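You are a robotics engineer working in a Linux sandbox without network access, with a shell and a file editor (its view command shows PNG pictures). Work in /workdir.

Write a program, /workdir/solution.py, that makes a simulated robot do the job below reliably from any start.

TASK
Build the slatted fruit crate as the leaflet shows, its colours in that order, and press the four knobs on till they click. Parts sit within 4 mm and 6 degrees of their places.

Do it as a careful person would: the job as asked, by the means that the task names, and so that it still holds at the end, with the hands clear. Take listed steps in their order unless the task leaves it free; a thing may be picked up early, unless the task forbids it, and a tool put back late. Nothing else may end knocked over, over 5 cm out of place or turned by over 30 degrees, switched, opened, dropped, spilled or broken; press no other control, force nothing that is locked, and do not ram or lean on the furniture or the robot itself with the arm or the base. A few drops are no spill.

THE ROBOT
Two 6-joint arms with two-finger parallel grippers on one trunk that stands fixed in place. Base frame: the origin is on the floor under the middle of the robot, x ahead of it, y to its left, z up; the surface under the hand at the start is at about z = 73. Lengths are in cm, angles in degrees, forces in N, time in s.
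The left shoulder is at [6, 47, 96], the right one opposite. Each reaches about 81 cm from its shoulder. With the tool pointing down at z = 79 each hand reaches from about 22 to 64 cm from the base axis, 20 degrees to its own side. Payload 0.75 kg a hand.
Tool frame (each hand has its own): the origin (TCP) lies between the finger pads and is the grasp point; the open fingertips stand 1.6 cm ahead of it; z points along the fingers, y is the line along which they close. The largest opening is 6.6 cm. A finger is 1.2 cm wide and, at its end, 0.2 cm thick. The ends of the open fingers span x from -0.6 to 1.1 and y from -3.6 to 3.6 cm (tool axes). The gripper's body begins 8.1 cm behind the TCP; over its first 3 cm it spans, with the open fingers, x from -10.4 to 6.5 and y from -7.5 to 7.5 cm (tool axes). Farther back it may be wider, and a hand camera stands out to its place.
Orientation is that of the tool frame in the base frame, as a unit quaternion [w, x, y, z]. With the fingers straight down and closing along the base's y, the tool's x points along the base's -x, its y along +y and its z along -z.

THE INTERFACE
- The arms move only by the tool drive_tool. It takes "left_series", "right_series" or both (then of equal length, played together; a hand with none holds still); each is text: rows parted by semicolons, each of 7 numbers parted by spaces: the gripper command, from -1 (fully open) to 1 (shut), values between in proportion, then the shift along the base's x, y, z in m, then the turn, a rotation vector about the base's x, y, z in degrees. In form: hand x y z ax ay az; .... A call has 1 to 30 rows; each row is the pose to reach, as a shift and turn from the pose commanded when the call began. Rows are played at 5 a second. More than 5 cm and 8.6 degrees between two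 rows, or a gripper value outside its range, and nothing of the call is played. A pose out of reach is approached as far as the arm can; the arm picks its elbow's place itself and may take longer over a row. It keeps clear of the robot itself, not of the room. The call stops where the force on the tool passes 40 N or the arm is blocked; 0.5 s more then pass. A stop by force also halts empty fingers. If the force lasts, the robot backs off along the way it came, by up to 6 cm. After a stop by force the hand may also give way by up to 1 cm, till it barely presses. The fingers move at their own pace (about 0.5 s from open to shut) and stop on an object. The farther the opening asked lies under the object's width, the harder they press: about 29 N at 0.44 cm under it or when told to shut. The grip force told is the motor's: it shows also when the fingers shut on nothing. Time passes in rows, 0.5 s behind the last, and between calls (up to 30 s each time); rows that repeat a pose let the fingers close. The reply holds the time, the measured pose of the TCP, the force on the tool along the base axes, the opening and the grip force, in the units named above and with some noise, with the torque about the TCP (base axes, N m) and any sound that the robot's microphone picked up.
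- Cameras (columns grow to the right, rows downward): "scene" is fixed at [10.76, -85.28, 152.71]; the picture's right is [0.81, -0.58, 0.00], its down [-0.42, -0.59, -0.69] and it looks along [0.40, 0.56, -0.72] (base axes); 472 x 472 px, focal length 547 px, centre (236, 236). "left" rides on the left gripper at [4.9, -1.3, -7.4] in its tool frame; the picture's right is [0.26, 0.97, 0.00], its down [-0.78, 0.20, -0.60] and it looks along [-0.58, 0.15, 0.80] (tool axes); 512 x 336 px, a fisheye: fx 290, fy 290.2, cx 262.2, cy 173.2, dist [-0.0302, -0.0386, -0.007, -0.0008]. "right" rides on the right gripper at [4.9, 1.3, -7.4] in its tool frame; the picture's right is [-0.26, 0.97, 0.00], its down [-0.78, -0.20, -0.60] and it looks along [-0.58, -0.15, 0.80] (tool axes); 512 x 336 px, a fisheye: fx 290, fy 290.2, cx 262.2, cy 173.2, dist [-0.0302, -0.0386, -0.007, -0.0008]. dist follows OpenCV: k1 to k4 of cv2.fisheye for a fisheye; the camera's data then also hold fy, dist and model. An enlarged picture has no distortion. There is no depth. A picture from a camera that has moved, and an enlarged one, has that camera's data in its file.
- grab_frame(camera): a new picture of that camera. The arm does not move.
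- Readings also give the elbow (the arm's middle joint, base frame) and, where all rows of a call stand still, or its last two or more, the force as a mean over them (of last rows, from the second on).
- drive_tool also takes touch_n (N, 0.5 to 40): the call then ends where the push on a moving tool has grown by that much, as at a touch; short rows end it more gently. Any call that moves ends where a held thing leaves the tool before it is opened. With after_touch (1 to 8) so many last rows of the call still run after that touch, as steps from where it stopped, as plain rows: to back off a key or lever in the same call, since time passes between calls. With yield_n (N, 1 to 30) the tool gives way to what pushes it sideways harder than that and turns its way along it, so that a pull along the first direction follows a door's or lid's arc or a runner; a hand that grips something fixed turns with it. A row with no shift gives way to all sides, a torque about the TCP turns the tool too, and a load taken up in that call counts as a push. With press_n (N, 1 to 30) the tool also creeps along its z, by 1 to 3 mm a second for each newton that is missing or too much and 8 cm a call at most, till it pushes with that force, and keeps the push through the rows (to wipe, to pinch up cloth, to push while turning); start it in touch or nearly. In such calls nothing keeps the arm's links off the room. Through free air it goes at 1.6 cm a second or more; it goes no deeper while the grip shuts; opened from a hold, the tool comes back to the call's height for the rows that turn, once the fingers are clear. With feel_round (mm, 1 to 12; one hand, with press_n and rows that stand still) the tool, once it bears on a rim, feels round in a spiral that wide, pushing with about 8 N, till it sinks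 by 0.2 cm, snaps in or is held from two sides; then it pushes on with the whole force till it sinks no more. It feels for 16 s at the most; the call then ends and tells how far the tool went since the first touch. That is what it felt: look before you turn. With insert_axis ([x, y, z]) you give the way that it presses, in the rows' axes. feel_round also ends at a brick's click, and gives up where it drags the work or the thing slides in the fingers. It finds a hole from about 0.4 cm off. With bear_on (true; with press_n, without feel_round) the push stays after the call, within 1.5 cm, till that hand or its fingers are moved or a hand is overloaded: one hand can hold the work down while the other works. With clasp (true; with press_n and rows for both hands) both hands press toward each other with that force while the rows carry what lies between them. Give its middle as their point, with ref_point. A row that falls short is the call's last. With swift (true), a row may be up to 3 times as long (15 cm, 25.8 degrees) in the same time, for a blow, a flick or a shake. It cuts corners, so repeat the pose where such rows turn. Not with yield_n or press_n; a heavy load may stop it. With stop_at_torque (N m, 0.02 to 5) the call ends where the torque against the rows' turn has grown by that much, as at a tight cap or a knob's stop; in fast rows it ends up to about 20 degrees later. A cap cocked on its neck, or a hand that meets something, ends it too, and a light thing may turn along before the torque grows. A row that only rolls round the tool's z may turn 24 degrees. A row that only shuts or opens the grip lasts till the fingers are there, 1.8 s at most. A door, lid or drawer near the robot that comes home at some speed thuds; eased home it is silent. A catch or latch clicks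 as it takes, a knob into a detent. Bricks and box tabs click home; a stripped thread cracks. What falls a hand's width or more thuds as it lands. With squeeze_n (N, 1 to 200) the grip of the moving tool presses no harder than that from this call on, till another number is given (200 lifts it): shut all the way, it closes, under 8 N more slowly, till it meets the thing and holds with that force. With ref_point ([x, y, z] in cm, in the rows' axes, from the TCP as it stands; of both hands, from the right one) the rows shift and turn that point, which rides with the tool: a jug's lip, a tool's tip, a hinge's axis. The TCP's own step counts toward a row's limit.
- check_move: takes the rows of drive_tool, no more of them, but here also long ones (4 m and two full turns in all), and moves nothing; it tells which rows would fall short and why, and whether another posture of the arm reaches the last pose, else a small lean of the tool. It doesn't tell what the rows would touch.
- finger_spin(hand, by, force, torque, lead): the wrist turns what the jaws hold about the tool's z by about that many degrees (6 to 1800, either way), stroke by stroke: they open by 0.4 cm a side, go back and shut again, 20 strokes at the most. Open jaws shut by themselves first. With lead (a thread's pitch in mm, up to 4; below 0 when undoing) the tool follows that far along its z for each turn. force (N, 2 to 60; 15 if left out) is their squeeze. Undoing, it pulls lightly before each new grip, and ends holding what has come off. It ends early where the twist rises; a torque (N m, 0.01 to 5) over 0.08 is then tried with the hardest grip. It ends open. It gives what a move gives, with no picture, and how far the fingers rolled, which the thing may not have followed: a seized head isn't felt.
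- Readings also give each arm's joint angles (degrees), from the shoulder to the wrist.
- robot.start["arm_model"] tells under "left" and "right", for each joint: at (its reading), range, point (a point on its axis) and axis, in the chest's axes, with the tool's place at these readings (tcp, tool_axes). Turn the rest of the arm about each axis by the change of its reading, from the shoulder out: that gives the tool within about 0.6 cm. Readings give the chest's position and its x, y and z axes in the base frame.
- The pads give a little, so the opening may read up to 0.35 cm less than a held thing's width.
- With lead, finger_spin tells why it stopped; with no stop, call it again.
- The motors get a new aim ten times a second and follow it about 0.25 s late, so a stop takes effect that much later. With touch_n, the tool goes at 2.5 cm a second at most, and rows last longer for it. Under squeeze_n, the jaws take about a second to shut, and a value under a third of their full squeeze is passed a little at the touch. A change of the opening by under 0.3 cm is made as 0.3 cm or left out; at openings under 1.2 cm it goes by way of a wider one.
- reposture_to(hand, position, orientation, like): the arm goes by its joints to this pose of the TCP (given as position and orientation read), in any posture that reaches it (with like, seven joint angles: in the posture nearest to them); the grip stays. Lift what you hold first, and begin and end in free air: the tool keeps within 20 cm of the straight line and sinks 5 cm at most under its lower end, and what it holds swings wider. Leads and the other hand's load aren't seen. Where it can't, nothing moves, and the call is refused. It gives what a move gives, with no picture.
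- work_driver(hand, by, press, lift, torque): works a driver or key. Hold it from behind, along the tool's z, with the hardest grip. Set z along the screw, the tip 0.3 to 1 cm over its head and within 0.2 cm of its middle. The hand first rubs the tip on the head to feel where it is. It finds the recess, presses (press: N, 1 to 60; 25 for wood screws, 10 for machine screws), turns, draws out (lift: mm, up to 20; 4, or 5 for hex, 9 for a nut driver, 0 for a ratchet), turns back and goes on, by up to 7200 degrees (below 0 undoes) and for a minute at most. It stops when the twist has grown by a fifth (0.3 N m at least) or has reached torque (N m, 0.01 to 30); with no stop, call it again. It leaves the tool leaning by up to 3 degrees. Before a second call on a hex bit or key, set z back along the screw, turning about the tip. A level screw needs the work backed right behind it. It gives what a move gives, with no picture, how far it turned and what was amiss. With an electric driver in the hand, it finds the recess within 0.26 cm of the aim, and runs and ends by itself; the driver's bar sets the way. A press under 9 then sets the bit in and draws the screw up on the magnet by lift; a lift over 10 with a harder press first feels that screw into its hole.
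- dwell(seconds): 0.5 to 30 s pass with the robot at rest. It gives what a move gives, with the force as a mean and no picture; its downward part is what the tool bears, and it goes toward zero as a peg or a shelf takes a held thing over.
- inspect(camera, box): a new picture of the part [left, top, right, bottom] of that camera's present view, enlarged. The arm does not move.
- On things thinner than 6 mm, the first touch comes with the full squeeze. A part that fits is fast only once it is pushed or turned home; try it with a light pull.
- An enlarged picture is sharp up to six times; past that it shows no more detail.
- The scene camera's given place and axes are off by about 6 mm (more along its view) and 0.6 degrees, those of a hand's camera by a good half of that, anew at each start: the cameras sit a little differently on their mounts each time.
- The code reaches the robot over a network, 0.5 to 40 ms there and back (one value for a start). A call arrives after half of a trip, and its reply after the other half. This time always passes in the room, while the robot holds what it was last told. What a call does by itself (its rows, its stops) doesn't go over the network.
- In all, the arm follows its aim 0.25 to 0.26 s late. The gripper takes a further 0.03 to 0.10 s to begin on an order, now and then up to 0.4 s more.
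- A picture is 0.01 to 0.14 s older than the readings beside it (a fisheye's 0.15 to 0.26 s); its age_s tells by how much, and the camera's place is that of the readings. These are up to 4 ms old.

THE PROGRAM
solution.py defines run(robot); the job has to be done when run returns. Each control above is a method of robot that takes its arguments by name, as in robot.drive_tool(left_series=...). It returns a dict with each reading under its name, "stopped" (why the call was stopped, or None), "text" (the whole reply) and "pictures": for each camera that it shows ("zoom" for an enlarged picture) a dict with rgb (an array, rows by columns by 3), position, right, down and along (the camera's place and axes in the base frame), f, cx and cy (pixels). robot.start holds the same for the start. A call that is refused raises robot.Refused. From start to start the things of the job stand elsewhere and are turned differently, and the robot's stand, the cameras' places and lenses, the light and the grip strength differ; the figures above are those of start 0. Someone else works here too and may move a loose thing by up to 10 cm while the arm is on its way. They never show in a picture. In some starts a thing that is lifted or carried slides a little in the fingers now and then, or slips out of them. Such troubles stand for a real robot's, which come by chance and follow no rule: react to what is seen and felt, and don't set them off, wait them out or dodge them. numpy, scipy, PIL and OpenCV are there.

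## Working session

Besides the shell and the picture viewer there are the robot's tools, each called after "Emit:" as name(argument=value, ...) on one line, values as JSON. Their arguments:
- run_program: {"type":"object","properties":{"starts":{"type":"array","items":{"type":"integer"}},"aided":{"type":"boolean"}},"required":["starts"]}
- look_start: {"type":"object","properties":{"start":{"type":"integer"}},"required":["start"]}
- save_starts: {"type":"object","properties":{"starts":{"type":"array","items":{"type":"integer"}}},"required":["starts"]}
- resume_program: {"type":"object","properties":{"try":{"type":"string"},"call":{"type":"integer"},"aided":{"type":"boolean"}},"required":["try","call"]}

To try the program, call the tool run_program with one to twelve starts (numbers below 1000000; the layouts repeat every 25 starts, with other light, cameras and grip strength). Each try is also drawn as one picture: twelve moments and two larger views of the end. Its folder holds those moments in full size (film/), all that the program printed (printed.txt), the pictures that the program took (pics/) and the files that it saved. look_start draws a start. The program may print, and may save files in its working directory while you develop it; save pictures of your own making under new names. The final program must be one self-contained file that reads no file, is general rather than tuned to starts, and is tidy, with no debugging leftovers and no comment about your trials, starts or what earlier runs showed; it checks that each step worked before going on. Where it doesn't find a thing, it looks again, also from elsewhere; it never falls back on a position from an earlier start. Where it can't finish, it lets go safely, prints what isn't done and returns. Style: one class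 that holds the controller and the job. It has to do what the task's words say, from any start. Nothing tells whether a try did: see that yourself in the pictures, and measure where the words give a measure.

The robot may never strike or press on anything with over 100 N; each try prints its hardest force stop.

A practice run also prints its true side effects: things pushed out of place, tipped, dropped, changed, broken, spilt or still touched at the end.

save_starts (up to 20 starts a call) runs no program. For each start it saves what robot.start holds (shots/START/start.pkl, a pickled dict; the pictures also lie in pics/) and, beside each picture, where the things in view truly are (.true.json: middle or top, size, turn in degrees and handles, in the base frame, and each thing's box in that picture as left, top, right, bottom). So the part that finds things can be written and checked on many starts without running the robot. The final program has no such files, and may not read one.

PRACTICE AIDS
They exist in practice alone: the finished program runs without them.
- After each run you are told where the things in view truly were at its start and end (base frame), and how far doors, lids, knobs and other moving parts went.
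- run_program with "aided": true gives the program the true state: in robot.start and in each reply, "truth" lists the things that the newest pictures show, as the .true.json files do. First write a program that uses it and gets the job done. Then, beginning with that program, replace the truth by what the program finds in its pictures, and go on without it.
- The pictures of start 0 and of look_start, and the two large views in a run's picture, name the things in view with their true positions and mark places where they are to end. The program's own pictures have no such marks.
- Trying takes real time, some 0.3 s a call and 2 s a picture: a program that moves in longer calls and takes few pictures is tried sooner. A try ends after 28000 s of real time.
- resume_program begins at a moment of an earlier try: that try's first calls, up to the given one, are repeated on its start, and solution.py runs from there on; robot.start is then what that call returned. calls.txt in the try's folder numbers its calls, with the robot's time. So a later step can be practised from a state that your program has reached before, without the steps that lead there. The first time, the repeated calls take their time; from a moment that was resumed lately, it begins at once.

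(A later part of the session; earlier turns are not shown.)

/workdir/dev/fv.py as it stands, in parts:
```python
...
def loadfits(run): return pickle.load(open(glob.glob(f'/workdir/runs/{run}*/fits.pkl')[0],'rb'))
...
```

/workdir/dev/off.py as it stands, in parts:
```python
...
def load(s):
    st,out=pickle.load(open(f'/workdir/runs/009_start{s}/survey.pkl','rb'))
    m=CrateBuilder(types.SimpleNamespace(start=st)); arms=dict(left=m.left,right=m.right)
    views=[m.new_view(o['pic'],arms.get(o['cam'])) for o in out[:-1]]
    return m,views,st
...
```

```bash
cd /workdir && cat dev/hook.py dev/build.sh dev/m1.py dev/fv.py dev/dry.py dev/per1.py dev/off.py dev/top.py dev/mont.py; ls runs runs/011_start2 shots shots/0
```

```text
# ---- dev instrumentation (never part of the final program)
import pickle, time, traceback, os
np.set_printoptions(precision=2, suppress=True, linewidth=200)
LOG = open('log.txt', 'w'); FITS = []; CALLS = [0]
def log(*w): print(*w, file=LOG, flush=True)
class Counting:
    def __init__(s, r): s.r = r; s.start = r.start; s.Refused = r.Refused
    def __getattr__(s, n):
        f = getattr(s.r, n)
        def g(**k):
            CALLS[0] += 1; r = f(**k)
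            if n == 'drive_tool' or n == 'dwell':
                ex = {a: b for a, b in r.items() if a not in s.start and a not in ('pictures', 'truth', 'text') and b and 'joints allow' not in a and 'mean' not in a}
                if ex: log('   !reply', ex)
            return r
        return g
def state(m): return pickle.dumps({k: v for k, v in m.__dict__.items() if k not in ('robot', 'now')})
def wrap_method(name, before=None, after=None):
    f = getattr(CrateBuilder, name)
    def g(m, *a, **k):
        if before: before(m, *a, **k)
        r = f(m, *a, **k)
        if after: after(m, r, *a, **k)
        return r
    setattr(CrateBuilder, name, g)
_fit = CrateBuilder.fit
def fit(m, part, views, pose, doubt, reaches, *a):
    r = _fit(m, part, views, pose, doubt, reaches, *a)
    if len(views) <= 4:
        d = step_of(inverse(pose) @ r[0]) / [1, 1, 1, RAD, RAD, RAD]
        things = [Record(**{k: v for k, v in t.__dict__.items()}) for t in m.things()]
        me = [i for i, t in enumerate(m.things()) if t is part]
        FITS.append(dict(things=things, me=me[0] if me else None, kind=part.kind, colour=part.colour, views=views, pose=pose, doubt=doubt, reaches=reaches, out=r, balance=m.balance))
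        log(f'   fit#{len(FITS)-1} {part.kind} {part.state} q {r[1]:.2f} n {r[2]} d', d)
    return r
CrateBuilder.fit = fit
def T(m): return f"[{CALLS[0]} t{m.now['time']:.0f}]"
def b_pick(m, pl):
    t = pl.tool; log(T(m), 'pick', pl.arm.hand, pl.part.kind, pl.part.colour, pl.part.pose[:3, 3], 'roll %.0f z' % (roll_of(pl.part.pose) / RAD), t[:3, 2], 'off %.1f cost %.1f' % (inverse(pl.hold)[0, 3], pl.cost))
wrap_method('pick', b_pick)
wrap_method('put', lambda m, arm, goal, *a: log(T(m), 'put', goal[:3, 3], 'yaw %.0f roll %.0f' % (yaw_of(goal) / RAD, roll_of(goal) / RAD)))
wrap_method('pull', lambda m, p: log(T(m), 'pull', p.path[0][:2, 3], p.path[-1][:2, 3], '%.0f %.0f' % (yaw_of(p.path[0]) / RAD, yaw_of(p.path[-1]) / RAD), p.grip[:3, 3], p.grip[:3, 2]))
wrap_method('thread', lambda m, arm, seat: log(T(m), 'thread', seat[:3, 3]))
wrap_method('grip', None, lambda m, r, arm, o, **k: log('   grip', round(o, 1), r, m.now[arm.hand + '_finger_force']))
def a_lead(m, r, arm, poses, *a):
    g = np.reshape(poses, (-1, 4, 4))[-1]; t = m.tool(arm)
    log('     lead z %.2f err' % g[2, 3], t[:3, 3] - g[:3, 3], turn_of(t[:3, :3] @ g[:3, :3].T) / RAD, 'lag', arm.lag / RAD, 'F', np.array(m.now[arm.hand + '_ft_force']))
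wrap_method('lead', None, a_lead)
wrap_method('miss', None, lambda m, r, *a: log('   miss', r.ravel()))
def a_survey(m, r):
    log(T(m), 'survey', len(m.parts), 'mat', m.mat[:2, 3], 'crate', m.crate.pose[:2, 3], 'minq %.2f' % min(p.quality for p in m.parts))
wrap_method('survey', None, a_survey)
def b_cal(m, views): pickle.dump((state(m), views, m.robot.start), open('views%d.pkl' % CALLS[0], 'wb'))
wrap_method('calibrate', b_cal)
def checkpoint(m, *a): open('state%d.pkl' % CALLS[0], 'wb').write(state(m))
wrap_method('complete', checkpoint); wrap_method('place_crate', checkpoint)
def run(robot):
    robot = Counting(robot); t0 = time.time()
    if RESUME:
        m = CrateBuilder.__new__(CrateBuilder); m.__dict__ = pickle.load(open(RESUME, 'rb')); m.robot, m.now = robot, robot.start
        CALLS[0] = int(RESUME.split('state')[-1][:-4])
    else: m = CrateBuilder(robot)
    try: main(m)
    except Exception as e:
        log(' < '.join(f'{f.name}:{f.lineno}' for f in traceback.extract_tb(e.__traceback__)[::-1] if f.name != 'g'), repr(e)); print('FAILED', T(m), repr(e))
    print('built', sum(p.state == 'built' for p in m.parts), T(m), 'real %.0f' % (time.time() - t0))
    open('last.pkl', 'wb').write(state(m)); pickle.dump(FITS, open('fits.pkl', 'wb'))
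#!/bin/bash
# usage: build.sh [main.py [state.pkl]]   (no argument: the final program)
cd /workdir; cat src/[a-p]_*.py > solution.py
if [ -n "$1" ]; then echo "RESUME = '$2'" >> solution.py; cat dev/hook.py $1 >> solution.py; fi
python -m py_compile solution.py && wc -l solution.py
def main(m):
    m.survey(); m.place_crate()
    for step in STEPS[:2]: m.complete(step)
# fv.py run fit[:view] ... : overlays of logged fits (green model outline, red found edges); r = refit with the present code
exec(open('/workdir/dev/off.py').read())
def loadfits(run): return pickle.load(open(glob.glob(f'/workdir/runs/{run}*/fits.pkl')[0],'rb'))
def world(f):
    m=CrateBuilder.__new__(CrateBuilder); m.balance=f['balance']; T=f['things']
    m.crate=next((t for t in T if t.kind=='crate'),None); m.parts=[t for t in T if t.kind!='crate']
    return m,(T[f['me']] if f['me'] is not None else Record(kind=f['kind'],colour=f['colour'],state='loose'))
def overlay(m,p,pose,v,z):
    im=cv2.resize(v.rgb,None,fx=z,fy=z,interpolation=cv2.INTER_CUBIC); P=lambda a: np.int32((pixels(v,a)+.5)*z-.5)
    mem=[(p,np.eye(4))]+[(o,o.seat) for o in m.parts if p is m.crate and o.state=='built']
    for o,seat in mem:
        e=m.edge_shifts(o,pose@seat,v,0.2,m.solids(o,pose[:3,3]),.03)
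        if e is None: continue
        for a,b,s,ol in zip(P(e.place),P(e.place+e.across*e.shift[:,None]),e.strength,e.outline):
            cv2.circle(im,tuple(a),2,(0,255,0) if ol else (0,255,255),1)
            if s>.3: cv2.circle(im,tuple(b),1,(255,0,0),-1)
    return im
if __name__=='__main__':
    ims=[]; F=None
    for a in sys.argv[1:]:
        if '_' in a: F=loadfits(a); continue
        i,_,k=a.rstrip('r').partition(':'); f=F[int(i)]; m,p=world(f); pose=f['out'][0]
        if a.endswith('r'): r=m.fit(p,f['views'],f['pose'],f['doubt'],f['reaches']); pose=r[0]; print(a,r[1:],step_of(inverse(f['pose'])@pose)/[1,1,1,RAD,RAD,RAD])
        v=f['views'][int(k or 0)]; im=overlay(m,p,pose,v,1.5 if v.dist is not None else 504/v.rgb.shape[0]); cv2.putText(im,a,(5,20),0,.7,(255,255,0),2)
        ims.append(np.pad(im,((0,504-im.shape[0]),(0,768-im.shape[1]),(0,0))))
    ims+=[0*ims[0]]*(len(ims)%2)
    cv2.imwrite('/tmp/m.png',np.vstack([np.hstack(ims[i:i+2]) for i in range(0,len(ims),2)])[...,::-1])
# kinematic dry run of the planner on a stored map
exec(open('/workdir/dev/top.py').read().split("if __name__")[0])
def desc(m,pl):
    t=pl.tool; h=inverse(pl.hold); tg=pl.goal@h
    return '%s %s/%s from %s tilt %2.0f off %4.1f -> %s yaw %4.0f roll %3.0f tilt %2.0f cost %.1f'%(pl.arm.hand[0],pl.part.kind,pl.part.colour,pl.part.pose[:2,3].round(),np.degrees(np.arccos(-t[2,2])),h[0,3],pl.goal[:2,3].round(),yaw_of(pl.goal)/RAD,roll_of(pl.goal)/RAD,np.degrees(np.arccos(np.clip(-tg[2,2],-1,1))),pl.cost)
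ims=[]; V='-v' in sys.argv
for s in [a for a in sys.argv[1:] if a!='-v']:
    d,views,st=pickle.load(open(f'/tmp/map{s}.pkl','rb')); m=CrateBuilder.__new__(CrateBuilder); m.__dict__=d
    t0=time.time(); moves=[]
    def move(pl):
        moves.append(pl)
        if V or pl.cost>7: print('  move',desc(m,pl))
        pl.part.pose=pl.rest
    m.move=move
    def pull(p):
        g,p=p.grip,p.path; print('  pull',p[0][:2,3],p[-1][:2,3],'yaw %.0f->%.0f'%(yaw_of(p[0])/RAD,yaw_of(p[-1])/RAD),'far %.1f'%length(carry(p[-1],POSTS)[:,:2]-m.right.shoulder[:2]).max(),'grip',g[:3,3],g[:3,2],'after',len(moves)); m.crate.pose=p[-1]
    m.pull=pull
    for p in m.parts:
        if p.kind=='knob' and p.pose[2,3]<74.4: p.pose=frame(about(2,np.random.rand()*6.3)@about(0,112*RAD),p.pose[:3,3])
    print('start',s)
    try:
        m.place_crate(); ims.append(topmap(m,title=s))
        def build_in(pl,seat):
            if V or pl.cost>3: print('  build',desc(m,pl))
            pl.part.state,pl.part.seat,pl.part.pose='built',seat,m.crate.pose@seat
        m.build_in=build_in
        for step in STEPS: m.complete(step)
    except Setback as e: print('  SETBACK',e); ims.append(topmap(m,title=s+' fail'))
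    print('  moves',len(moves),'time %.0f'%(time.time()-t0))
ims+=[0*ims[0]]*(-len(ims)%3); cv2.imwrite('/tmp/m.png',cv2.resize(np.vstack([np.hstack(ims[i:i+3]) for i in range(0,len(ims),3)]),None,fx=.62,fy=.62,interpolation=cv2.INTER_AREA)[...,::-1])
exec(open('/workdir/dev/off.py').read())
for s in sys.argv[1:]:
    m,views,st=load(s); t0=time.time(); notes=[]; m.calibrate(views); m.balance_white(views); t1=time.time()
    sh=m.top_view(views); m.map_furniture(sh); t2=time.time()
    m.map_parts(sh,views); m.map_floor(); t3=time.time()
    print('start',s,'t %.1f %.1f %.1f'%(t1-t0,t2-t1,t3-t2),np.array([n[2:] for n in notes[:2]]).ravel(),m.right.errors[6:9],m.left.errors[6:9],len(m.parts),len(notes)-2)
    D=[truth_of(p,st['truth']) for p in [m.crate]+m.parts]; mean=np.median([d for t,d in D],0)
    for p,(t,d) in zip([m.crate]+m.parts,D):
        tilt=np.degrees(np.arccos(p.pose[2,2])); dy=wrap(yaw_of(p.pose)/RAD-t['yaw'],180); q=round(p.quality,2)
        if p.kind=='knob': print('   knob',p.pose[:3,3],q,end=''); continue
        if t['tilt'] or abs(tilt-t['tilt'])>4 or length(d-mean)>.5 or q<.55 or p.kind=='crate': print('  ',p.kind,p.colour,d-mean,'dyaw %.1f tilt %.0f/%d'%(dy,tilt,t['tilt']),q)
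    print(); pickle.dump((m.__dict__|{'robot':None},views,st),open(f'/tmp/map{s}.pkl','wb'))
import sys,pickle,types,time,glob
exec(compile(''.join(open(f).read() for f in sorted(glob.glob('/workdir/src/[a-p]_*.py'))),'/tmp/all.py','exec'))
open('/tmp/all.py','w').write(''.join(open(f).read() for f in sorted(glob.glob('/workdir/src/[a-p]_*.py'))))
np.set_printoptions(precision=2,suppress=True,linewidth=200)
def load(s):
    st,out=pickle.load(open(f'/workdir/runs/009_start{s}/survey.pkl','rb'))
    m=CrateBuilder(types.SimpleNamespace(start=st)); arms=dict(left=m.left,right=m.right)
    views=[m.new_view(o['pic'],arms.get(o['cam'])) for o in out[:-1]]
    return m,views,st
def draw(m,view,things,z=2,poses=None):
    im=cv2.resize(view.rgb,None,fx=z,fy=z,interpolation=cv2.INTER_CUBIC)
    for i,p in enumerate(things):
        e=m.edge_shifts(p,p.pose if poses is None else poses[i],view,0.25,m.solids(p,p.pose[:3,3]),.03)
        if e is None: continue
        for a,b,s,o in zip(pixels(view,e.place),pixels(view,e.place+e.across*e.shift[:,None]),e.strength,e.outline):
            cv2.circle(im,tuple(np.int32((a+.5)*z-.5)),1,(0,255,0) if o else (0,255,255),-1)
            if s>.3: cv2.circle(im,tuple(np.int32((b+.5)*z-.5)),0,(255,0,0),-1)
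    return im
def truth_of(p,truth):
    nm={'crate':'crate floor','knob':'crate knob','handle':'handle slat','short':'short slat'}.get(p.kind,f'long {p.colour} slat')
    c=p.pose[:3,3]+p.pose[:3,2]*{'crate':6.6,'handle':1.7}.get(p.kind,0)
    T=[t for t in truth if t['name']==nm]
    if not T: return None,None
    t=min(T,key=lambda t:length(c-t['centre'])); return t,c-t['centre']
exec(open('/workdir/dev/off.py').read())
COL=dict(wood=(200,160,90),blue=(60,60,220),yellow=(240,220,0),pink=(230,60,160),teal=(0,150,130),red=(230,0,0))
def topmap(m,k=5,title=''):
    im=np.full((int(78*k),int(134*k),3),40,np.uint8)
    P=lambda p: np.int32(np.stack([(52-np.asarray(p)[...,1])*k,(92-np.asarray(p)[...,0])*k],-1))
    t=cv2.resize(np.uint8(m.table[::-1,::-1]),(im.shape[1],im.shape[0]),interpolation=cv2.INTER_NEAREST); im[t>0]=(110,140,170)
    cv2.fillConvexPoly(im,cv2.convexHull(P(carry(m.mat,block(*(np.array([-1,1])*h for h in MAT_HALF),[0])))),(235,235,235))
    im[cv2.resize(m.floor[::-1,::-1],(im.shape[1],im.shape[0]))>75]=(90,40,40)
    for p in [m.crate]+m.parts: cv2.fillConvexPoly(im,cv2.convexHull(P(carry(p.pose,SHAPES[p.kind].corners))),COL[p.colour])
    for a in (m.left,m.right):
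        for r in (50,57): cv2.circle(im,tuple(P(a.shoulder)),r*k,(0,0,0),1)
    cv2.putText(im,title,(5,20),0,.7,(255,255,255),2)
    return im
if __name__=='__main__':
    ims=[]
    for s in sys.argv[1:]:
        d,views,st=pickle.load(open(f'/tmp/map{s}.pkl','rb')); m=CrateBuilder.__new__(CrateBuilder); m.__dict__=d
        ims.append(topmap(m,title=s))
    cv2.imwrite('/tmp/m.png',np.vstack([np.hstack(ims[i:i+2]) for i in range(0,len(ims),2)])[...,::-1])
import sys,glob
from PIL import Image, ImageDraw
# usage: mont.py out cols cell files...
out=sys.argv[1]; cols=int(sys.argv[2]); cell=int(sys.argv[3]); fs=sys.argv[4:]
ims=[]
for f in fs:
    im=Image.open(f).convert('RGB'); s=cell/max(im.size); im=im.resize((int(im.width*s),int(im.height*s)),Image.LANCZOS)
    ImageDraw.Draw(im).text((2,2),f.split('/')[-1][:-4],fill=(255,255,0)); ims.append(im)
rows=[ims[i:i+cols] for i in range(0,len(ims),cols)]
hs=[max(i.height for i in r) for r in rows]
W=Image.new('RGB',(cell*cols,sum(hs))); y=0
for r,h in zip(rows,hs):
    for j,im in enumerate(r): W.paste(im,(j*cell,y))
    y+=h
W.save(out)
runs:
002_start1
003_start0
004_start0
005_start1
006_start0
007_start0
008_start5
009_start0
009_start11
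009_start2
009_start3
009_start5
009_start6
009_start8
009_start9
010_start5
011_start2
011_start9

runs/011_start2:
calls.txt
film
film.png
fits.pkl
last.pkl
log.txt
pics
printed.txt
solution.py
state185.pkl
state82.pkl
views82.pkl

shots:
0
1
10
11
2
3
4
5
6
7
8
9

shots/0:
pics
start.pkl
```

```bash
cd /workdir && cat runs/011_start2/log.txt | cut -c1-170 | tail -90; cat runs/011_start2/printed.txt; python dev/mont.py /tmp/a.png 2 700 start0/pics/000_scene.png; ls start0/pics; cat shots/0/pics/*scene*.true.json | head -c 2500
```

```text
[144 t176] pick right knob red [ 36.24 -25.19  74.98] roll -0 z [ 0.43 -0.25 -0.87] off -0.7 cost 3.5
     lead z 81.09 err [0.21 0.59 0.91] [ 0.93 -0.35 -0.42] lag [ 0.09  1.1   0.53 -2.07 -1.53  2.04] F [2.8 1.8 5.3]
   !reply {'left_mean force': [1.0, -0.23, 0.05], 'right_mean force': [2.24, 2.59, 4.56]}
   fit#9 knob loose q 0.83 n 20 d [ 0.05  0.01 -0.09  0.08 -0.01  0.  ]
     lead z 78.79 err [-0.09  0.02  0.01] [0.09 0.54 0.19] lag [-0.14  1.26  0.54 -2.9  -1.38  3.11] F [2.  2.4 4.3]
     lead z 77.39 err [ 0.08  0.1  -0.05] [ 0.28 -0.11  0.3 ] lag [ 0.25  1.2   0.12 -2.47 -0.96  2.89] F [1.3 0.1 3.7]
     lead z 76.19 err [-0.08 -0.04 -0.01] [0.02 0.04 0.08] lag [ 0.21  1.28 -0.08 -2.38 -0.85  2.8 ] F [ 0.  -1.   4.4]
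     lead z 75.74 err [-0.13 -0.08 -0.08] [0.   0.07 0.22] lag [ 0.14  1.31 -0.44 -2.06 -0.58  2.53] F [-0.8 -0.9  5.7]
     lead z 75.59 err [-0.09 -0.06  0.06] [-0.18  0.2  -0.33] lag [-0.25  1.4  -0.37 -2.54 -0.54  2.98] F [-8.1 -7.3  9.2]
   !reply {'left_mean force': [0.75, -0.34, 0.12], 'right_mean force': [-6.54, -6.3, 9.18]}
   grip 0 2.11 33.0
     lead z 79.66 err [ 0.15 -0.21 -0.36] [-0.67  0.29 -0.1 ] lag [ 0.07 -0.99  0.37 -2.46 -0.73  3.  ] F [ 3.7  4.5 -7.6]
   !reply {'left_mean force': [0.65, -0.13, 0.11], 'right_mean force': [3.55, 4.88, -7.95]}
   fit#10 knob held q 0.96 n 7 d [-0.06  0.06 -0.05  0.   -0.07  0.  ]
[156 t190] put [ 32.5 -60.5  74.1] yaw -90 roll 0
     lead z 78.36 err [ 0.28 -0.24  0.59] [-0.79 -1.24 -0.3 ] lag [ 0.12  1.69  0.26 -1.94 -1.26  2.25] F [ 3.8 -0.3  3.9]
     lead z 76.36 err [-0.22 -0.04 -0.18] [0.01 0.27 0.37] lag [ 0.19  1.48 -0.53 -1.46 -0.91  2.14] F [-5.5  1.   4.5]
     lead z 75.36 err [-0.23  0.17 -0.02] [0.27 0.64 0.1 ] lag [ 0.38  1.48 -0.67 -2.04 -1.21  2.78] F [-7.6  0.3  6.1]
     lead z 74.96 err [ 0.01 -0.04 -0.08] [-0.22 -0.24 -0.06] lag [ 0.02  1.36 -0.77 -1.55 -0.98  2.1 ] F [-7.7  2.7  5.5]
   !reply {'left_mean force': [0.48, -0.01, 0.02], 'right_mean force': [1.61, -0.66, -0.27]}
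   grip 3.5 3.5 0.0
     lead z 80.37 err [ 0.19 -0.11 -0.15] [-0.05  0.03 -0.13] lag [ 0.16 -0.78  0.13 -1.24 -0.59  1.82] F [ 5.1 -0.7 -7.3]
   !reply {'left_mean force': [0.74, -0.02, -0.08], 'right_mean force': [5.01, -0.35, -8.22]}
   fit#11 knob loose q 0.90 n 22 d [ 0.15  0.07 -0.07  0.01 -0.01  0.  ]
[164 t200] pull [ 46.94 -14.99] [ 39.  -21.5] 90 90 [ 5.71 -6.8   2.65] [ 0.5   0.   -0.87]
     lead z 82.63 err [-0.22 -0.14 -0.68] [-1.23  0.85 -0.81] lag [ 0.24  0.33  0.14 -0.07 -1.12  0.03] F [2.6 0.6 3.2]
   !reply {'left_mean force': [0.59, -0.03, 0.02], 'right_mean force': [-0.95, -1.49, 3.37]}
   fit#12 crate loose q 0.78 n 149 d [ 0.06  0.08 -0.01  0.1   0.04  0.21]
     lead z 79.81 err [ 0.05 -0.13  0.05] [-0.25 -0.05 -0.12] lag [-0.05  0.46  0.06  0.26 -1.15 -0.22] F [4.7 2.9 3.5]
     lead z 78.41 err [-0.2  -0.16 -0.41] [-0.25  0.73  0.1 ] lag [ 0.05  0.08 -0.35  0.2  -1.59 -0.21] F [-16.2  -8.6   3.9]
     lead z 77.21 err [-0.04  0.17  0.03] [ 0.1  -0.11  0.13] lag [ 0.24  0.03 -0.23  0.14 -1.53 -0.16] F [-9.7 -6.2  3.2]
     lead z 76.76 err [ 0.2  -0.01  0.22] [ 0.19 -0.65 -0.01] lag [-0.03  0.32 -0.41  0.09 -1.05  0.2 ] F [-5.1 -3.3  4. ]
     lead z 76.61 err [-0.02 -0.04  0.03] [ 0.02  0.25 -0.27] lag [ 0.36  0.39 -0.5   0.02 -0.73  0.16] F [-15.7 -11.1   4.9]
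   !reply {'left_mean force': [0.57, -0.07, -0.02], 'right_mean force': [-10.4, -6.67, 5.11]}
   grip 0 2.21 8.7
     lead z 76.63 err [0.21 0.32 0.06] [ 0.49 -0.18  0.06] lag [-0.06 -1.71  0.88 -0.34 -1.29  0.03] F [17.6 10.9 -1.1]
     lead z 76.63 err [ 0.08 -0.03  0.04] [-0.   -0.18  0.07] lag [-0.01 -1.69  0.94 -0.28 -1.26  0.14] F [15.3  9.7  1.1]
     lead z 76.63 err [ 0.05 -0.12  0.07] [ 0.03 -0.23 -0.35] lag [ 0.07 -1.38  0.45 -0.4  -0.79  0.19] F [14.9  7.9  0.8]
     lead z 76.63 err [ 0.   -0.03  0.04] [-0.19  0.16  0.43] lag [ 0.12 -1.5   0.85  0.04 -1.4   0.08] F [16.  9.  0.]
     lead z 76.63 err [-0.01 -0.02  0.06] [-0.04 -0.09  0.12] lag [ 0.12 -1.39  0.79  0.14 -1.42  0.15] F [15.2  8.2 -0.5]
     lead z 76.63 err [0.03 0.01 0.07] [ 0.08 -0.26 -0.16] lag [ 0.1  -1.21  0.56 -0.04 -1.07  0.27] F [13.   8.  -0.6]
     lead z 76.63 err [0.05 0.06 0.05] [0.06 0.2  0.04] lag [ 0.12 -1.33  0.92  0.08 -1.45  0.03] F [13.5  6.7  0.7]
     lead z 76.63 err [ 0.01 -0.04  0.03] [-0.16  0.16 -0.13] lag [ 0.13 -1.3   1.01  0.46 -1.6  -0.5 ] F [13.1  7.6 -0.3]
   !reply {'left_mean force': [0.13, 0.13, -0.2], 'right_mean force': [-3.1, -1.53, -0.12]}
   grip 4.2 4.19 0.1
     lead z 88.69 err [-0.44 -0.29 -1.16] [-0.68  1.28 -0.15] lag [ 0.18 -2.11 -0.31  0.09 -0.92 -0.14] F [-2.2 -1.5 -7.1]
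   !reply {'left_mean force': [0.15, -0.03, -0.07], 'right_mean force': [-1.51, -0.2, -7.32]}
   fit#13 crate loose q 0.90 n 128 d [ 0.5   0.06 -0.01  0.06 -0.05 -0.52]
[185 t221] pick right short wood [ 56.36 -58.91  73.68] roll 0 z [ 0.  0. -1.] off -3.0 cost 1.0
     lead z 80.25 err [0.41 0.08 1.07] [ 0.05 -1.8   0.75] lag [ 0.16  0.96 -0.31 -0.47 -0.65  0.89] F [ 3.  -0.5  4.5]
   !reply {'left_mean force': [0.43, -0.15, 0.18], 'right_mean force': [3.31, -0.94, 4.48]}
   fit#14 short loose q 0.94 n 80 d [-0.08 -0.03  0.03 -2.9  -0.19 -0.09]
     lead z 77.95 err [0.04 0.22 0.01] [ 0.39 -0.22  0.05] lag [ 0.42  1.07 -0.49 -0.99 -0.43  1.15] F [ 4.1 -1.2  3.6]
     lead z 76.55 err [-0.04 -0.07 -0.11] [-0.39 -0.02 -0.17] lag [ 0.01  1.02 -1.07 -0.51 -0.13  0.6 ] F [-2.4  0.8  3.7]
     lead z 75.35 err [-0.09 -0.01 -0.05] [-0.13  0.17 -0.17] lag [-0.02  1.   -1.16 -0.07 -0.17  0.03] F [-5.6  0.8  4.1]
     lead z 74.90 err [-0.13  0.05  0.03] [0.12 0.28 0.63] lag [-0.02  1.1  -1.3  -0.16 -0.39  0.74] F [-9.3  3.4  7.3]
     lead z 74.75 err [-0.08  0.04  0.16] [0.22 0.14 0.4 ] lag [ 0.04  1.34 -1.4  -0.65 -0.69  1.6 ] F [-19.6   4.7  12.1]
   !reply {'left_mean force': [0.25, 0.0, 0.0], 'right_mean force': [-15.14, 4.48, 9.3]}
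   grip 0 2.1 32.6
     lead z 78.91 err [-0.25 -0.08 -1.25] [-0.01  0.91 -0.96] lag [ 0.11 -1.82 -1.26 -0.15  0.18  0.3 ] F [-3.1  0.7 -6.8]
   !reply {'left_mean force': [0.51, -0.37, -0.1], 'right_mean force': [-1.78, 0.16, -7.14]}
   fit#15 short held q 0.70 n 28 d [ 0.05 -0.02  0.01 -0.23 -0.41 -0.86]
[197 t233] thread [-9.8  0.   2.7]
     lead z 92.93 err [0.69 0.34 1.19] [ 0.49 -1.25  0.07] lag [ 0.4  -1.39  1.1   0.03 -0.87  0.47] F [10.2  6.  -1.5]
     lead z 91.43 err [-0.29  0.09  0.26] [ 0.15 -0.23  0.09] lag [ 0.06  0.97  0.69  0.01 -1.35 -0.02] F [2.1 0.  5.6]
   !reply {'left_mean force': [0.36, -0.1, 0.19], 'right_mean force': [2.47, 0.55, 5.07]}
   fit#16 short held q 0.79 n 9 d [-0.02 -0.07 -0.03 -0.33 -3.89 -2.28]
   fit#17 crate loose q 0.73 n 217 d [ 0.01 -0.02  0.03  0.01 -0.03 -0.11]
     lead z 90.79 err [-0.37 -0.26 -0.4 ] [ 0.06  0.25 -0.13] lag [-0.07  1.21 -0.93 -0.19 -0.17  0.21] F [-9.9 -4.7 -1.7]
     lead z 90.29 err [0.05 0.03 0.02] [-0.27  0.13  0.23] lag [ 0.16  0.99 -0.6  -0.21 -0.92  0.44] F [-9.5 -4.7 -0.7]
     lead z 89.99 err [0.31 0.19 0.2 ] [ 0.21 -0.66 -0.02] lag [-0.28  0.99  0.27  0.14 -0.7   0.26] F [3.1 0.7 3.9]
     lead z 89.79 err [ 0.   -0.04  0.04] [-0.05  0.13 -0.12] lag [-0.22  0.97  0.37  0.13 -0.92 -0.03] F [2.5 1.  4.2]
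   miss [-0.   -0.03 11.85 -0.   -0.06 11.82]
     lead z 88.99 err [-0.04 -0.02  0.  ] [ 0.19 -0.09 -0.12] lag [ 0.2   1.14  0.14 -0.04 -0.7   0.02] F [3.2 0.2 5.3]
     lead z 88.49 err [-0.04 -0.01  0.15] [0.09 0.02 0.11] lag [ 0.22  1.37  0.16 -0.36 -0.94  0.2 ] F [-0.6 -1.4  9.2]
     lead z 87.89 err [0.07 0.   0.51] [ 0.1  -0.21  0.12] lag [ 0.26  1.97  0.52 -0.32 -1.66  0.53] F [ 1.4  0.1 23. ]
     lead z 87.19 err [0.22 0.03 0.36] [ 0.34 -0.77 -0.12] lag [ 0.35  2.54  0.6  -0.03 -1.47  0.49] F [ 0.5 -2.5 23.9]
   !reply {'left_mean force': [0.31, -0.31, -0.45], 'right_mean force': [0.98, -2.53, 21.1]}
   fit#18 short held q 0.04 n 12 d [ 0.02 -0.01  0.    0.03  0.11  0.12]
Traceback (most recent call last):
  File "solution.py", line 1118, in sight
    self.check_hold(arm, [view])
    ~~~~~~~~~~~~~~~^^^^^^^^^^^^^
  File "solution.py", line 1058, in check_hold
    self.confirm(part, views, (0.2, 0.2, 0.2, 2, 2, 2) if part.kind == "knob" else (0.4, 0.3, 0.3, 5, 5, 3))
    ~~~~~~~~~~~~^^^^^^^^^^^^^^^^^^^^^^^^^^^^^^^^^^^^^^^^^^^^^^^^^^^^^^^^^^^^^^^^^^^^^^^^^^^^^^^^^^^^^^^^^^^^
  File "solution.py", line 1048, in confirm
    raise Setback(f"the {part.colour} {part.kind} part is not where it should be")
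<run_path>.Setback: the wood short part is not where it should be

FAILED [211 t245] Setback('the wood short part is not where it should be')
built 0 [211 t245] real 227
000_left.json
000_left.png
000_right.json
000_right.png
000_scene.json
000_scene.png
{"time_s": 0.0, "things": [{"name": "crate floor", "centre": [57.1, -20.6, 80.5], "size": [21.8, 15.8, 13.2], "yaw": -96.0, "tilt": 0, "foot_top_z": [73.9, 87.1], "box": [177, 128, 298, 265]}, {"name": "short slat", "centre": [37.8, -34.2, 74.6], "size": [15.8, 2.2, 1.4], "yaw": -2.0, "tilt": 0, "foot_top_z": [73.9, 75.3], "box": [149, 277, 233, 329]}, {"name": "short slat", "centre": [35.2, -28.5, 74.6], "size": [15.8, 2.2, 1.4], "yaw": -15.0, "tilt": 0, "foot_top_z": [73.9, 75.3], "box": [118, 270, 206, 307]}, {"name": "long blue slat", "centre": [62.3, 7.9, 74.6], "size": [21.8, 2.2, 1.4], "yaw": -92.0, "tilt": 0, "foot_top_z": [73.9, 75.3], "box": [158, 111, 212, 164]}, {"name": "long blue slat", "centre": [45.5, 8.5, 74.6], "size": [21.8, 2.2, 1.4], "yaw": -92.0, "tilt": 0, "foot_top_z": [73.9, 75.3], "box": [94, 133, 145, 192]}, {"name": "short slat", "centre": [37.4, -45.4, 74.6], "size": [15.8, 2.2, 1.4], "yaw": -2.0, "tilt": 0, "foot_top_z": [73.9, 75.3], "box": [181, 319, 269, 379]}, {"name": "short slat", "centre": [37.2, -51.0, 74.6], "size": [15.8, 2.2, 1.4], "yaw": -2.0, "tilt": 0, "foot_top_z": [73.9, 75.3], "box": [200, 342, 290, 406]}, {"name": "long yellow slat", "centre": [51.1, 8.3, 74.6], "size": [21.8, 2.2, 1.4], "yaw": -92.0, "tilt": 0, "foot_top_z": [73.9, 75.3], "box": [116, 127, 168, 182]}, {"name": "long yellow slat", "centre": [34.3, 8.9, 74.6], "size": [21.8, 2.2, 1.4], "yaw": -92.0, "tilt": 0, "foot_top_z": [73.9, 75.3], "box": [48, 149, 97, 212]}, {"name": "short slat", "centre": [55.8, -34.9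, 74.6], "size": [15.8, 2.2, 1.4], "yaw": -2.0, "tilt": 0, "foot_top_z": [73.9, 75.3], "box": [236, 236, 311, 283]}, {"name": "short slat", "centre": [47.8, -39.6, 74.6], "size": [15.8, 2.2, 1.4], "yaw": 2.0, "tilt": 0, "foot_top_z": [73.9, 75.3], "box": [216, 268, 293, 324]}, {"name": "long pink slat", "centre": [56.7, 8.1, 74.6], "size": [21.8, 2.2, 1.4], "yaw": -92.0, "tilt": 0, "foot_top_z": [73.9, 75.3], "box": [137, 120, 190, 172]}, {"name": "long pink slat", "centre": [39.9, 8.7, 74.6], "size": [21.8, 2.2, 1.4], "yaw": -92.0, "tilt": 0, "foot_top_z": [73.9, 75.3], "box": [72, 141, 122, 202]}, {"name": "handle slat", "centre": [62.4, -52.2, 76.3], "size": [15.8, 2.2, 4.8], "yaw": -138.0, "tilt": 0, "foot_top_z": [73.9, 78.7], "box": [355, 266, 374, 344]}, {"name": "handle slat", "centre": [51.5, -56.4, 76.3], "size": [15.8, 2.2, 4.8], "yaw": -81.0, "tilt": 0, "foot_top_z": [73.9, 78.7], "box": [295, 317, 380, 389]}, {"name": "crate 
```

View /workdir/start0/pics/000_scene.png

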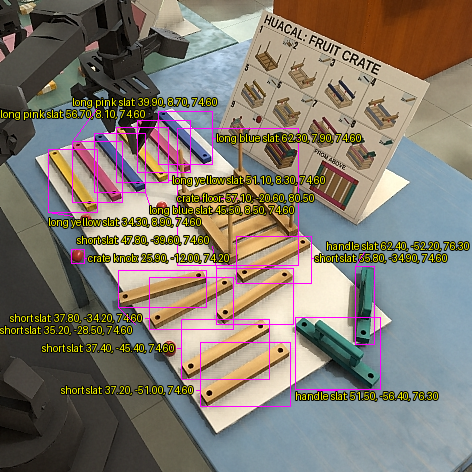

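```bash
cd /workdir && cat > /tmp/lf.py <<'E'
exec(open('/workdir/dev/off.py').read())
ims=[]
for s in (0,2,3,5,6,8,9,11):
    d,views,st=pickle.load(open(f'/tmp/map{s}.pkl','rb'))
    sc=[v for v in views if v.arm is None]
    n=sc[0].rgb.shape[0]
    full=np.hstack([np.vstack([sc[3*i+j].rgb for j in range(3)]) for i in range(3)])
    c=full[:int(1.6*n),int(1.0*n):]
    ims.append(cv2.resize(c,(480,384),interpolation=cv2.INTER_AREA))
cv2.imwrite('/tmp/m.png',np.vstack([np.hstack(ims[:4]),np.hstack(ims[4:])])[...,::-1])
E
ls /tmp/map*.pkl; OMP_NUM_THREADS=1 python /tmp/lf.py
```

```text
/tmp/map0.pkl
/tmp/map11.pkl
/tmp/map2.pkl
/tmp/map3.pkl
/tmp/map5.pkl
/tmp/map6.pkl
/tmp/map8.pkl
/tmp/map9.pkl
```

View /tmp/m.png

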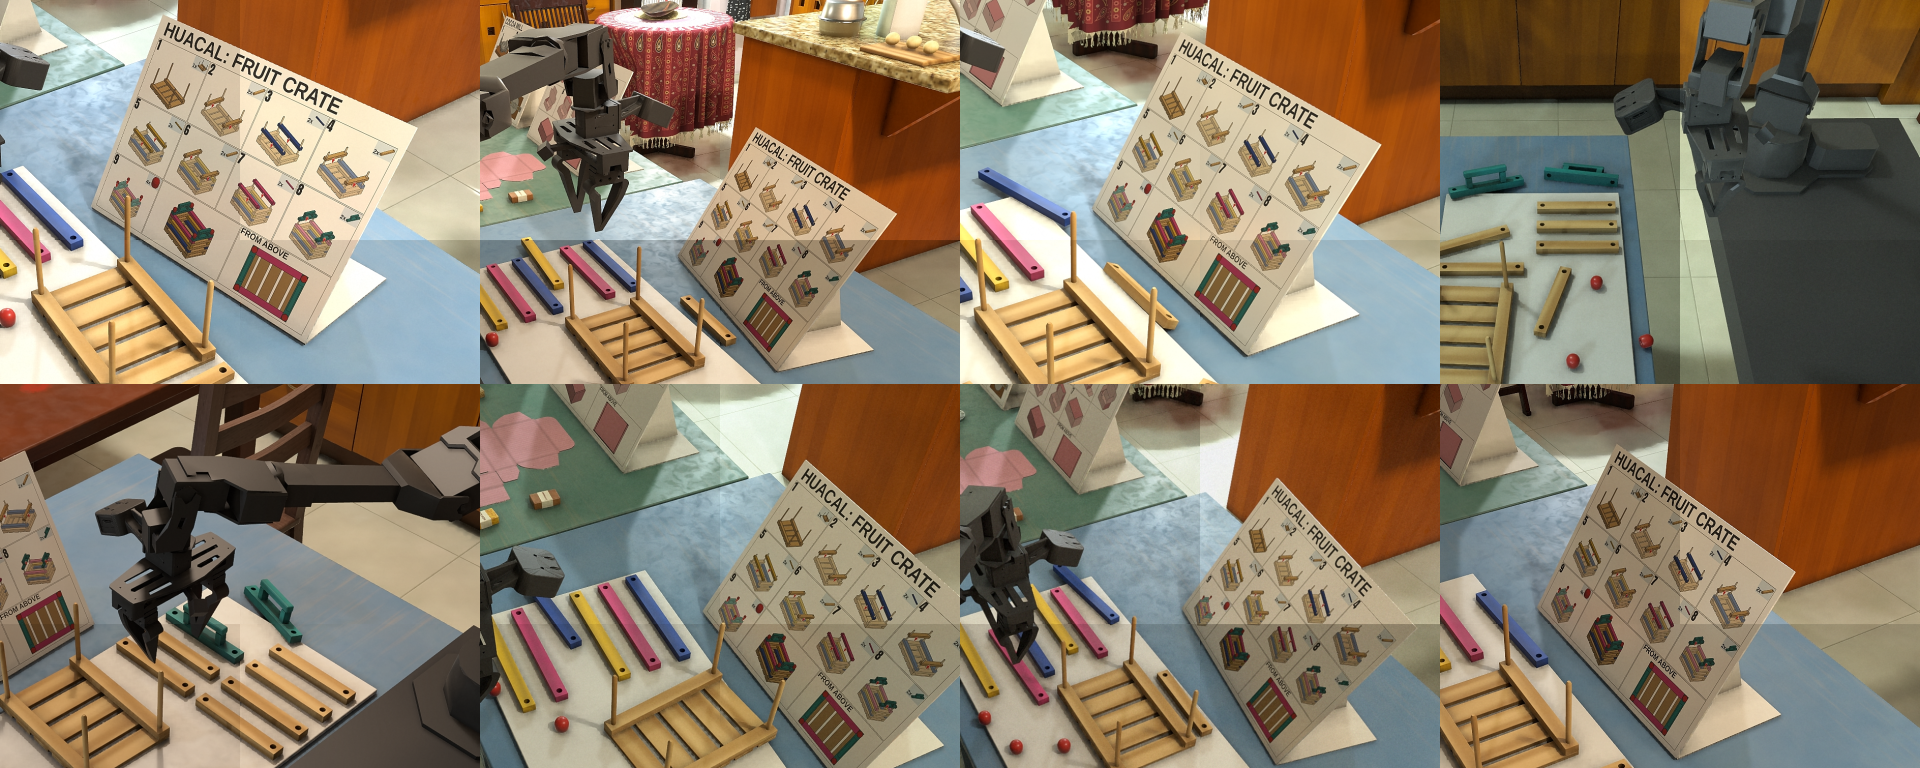

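```bash
cd /workdir && cat > /tmp/ih.py <<'E'
exec(open('/workdir/dev/fv.py').read().split("if __name__")[0])
F=loadfits('011_start2')
ims=[]
for i in (15,16):
    v=F[i]['views'][0]; z=3
    im=cv2.resize(v.rgb,None,fx=z,fy=z,interpolation=cv2.INTER_CUBIC)
    im=np.uint8(255*(im/255.)**0.7)
    ims.append(im[150:,330:1230])
cv2.imwrite('/tmp/m.png',np.hstack(ims)[...,::-1])
E
OMP_NUM_THREADS=1 python /tmp/ih.py
```

```text
(no output)
```

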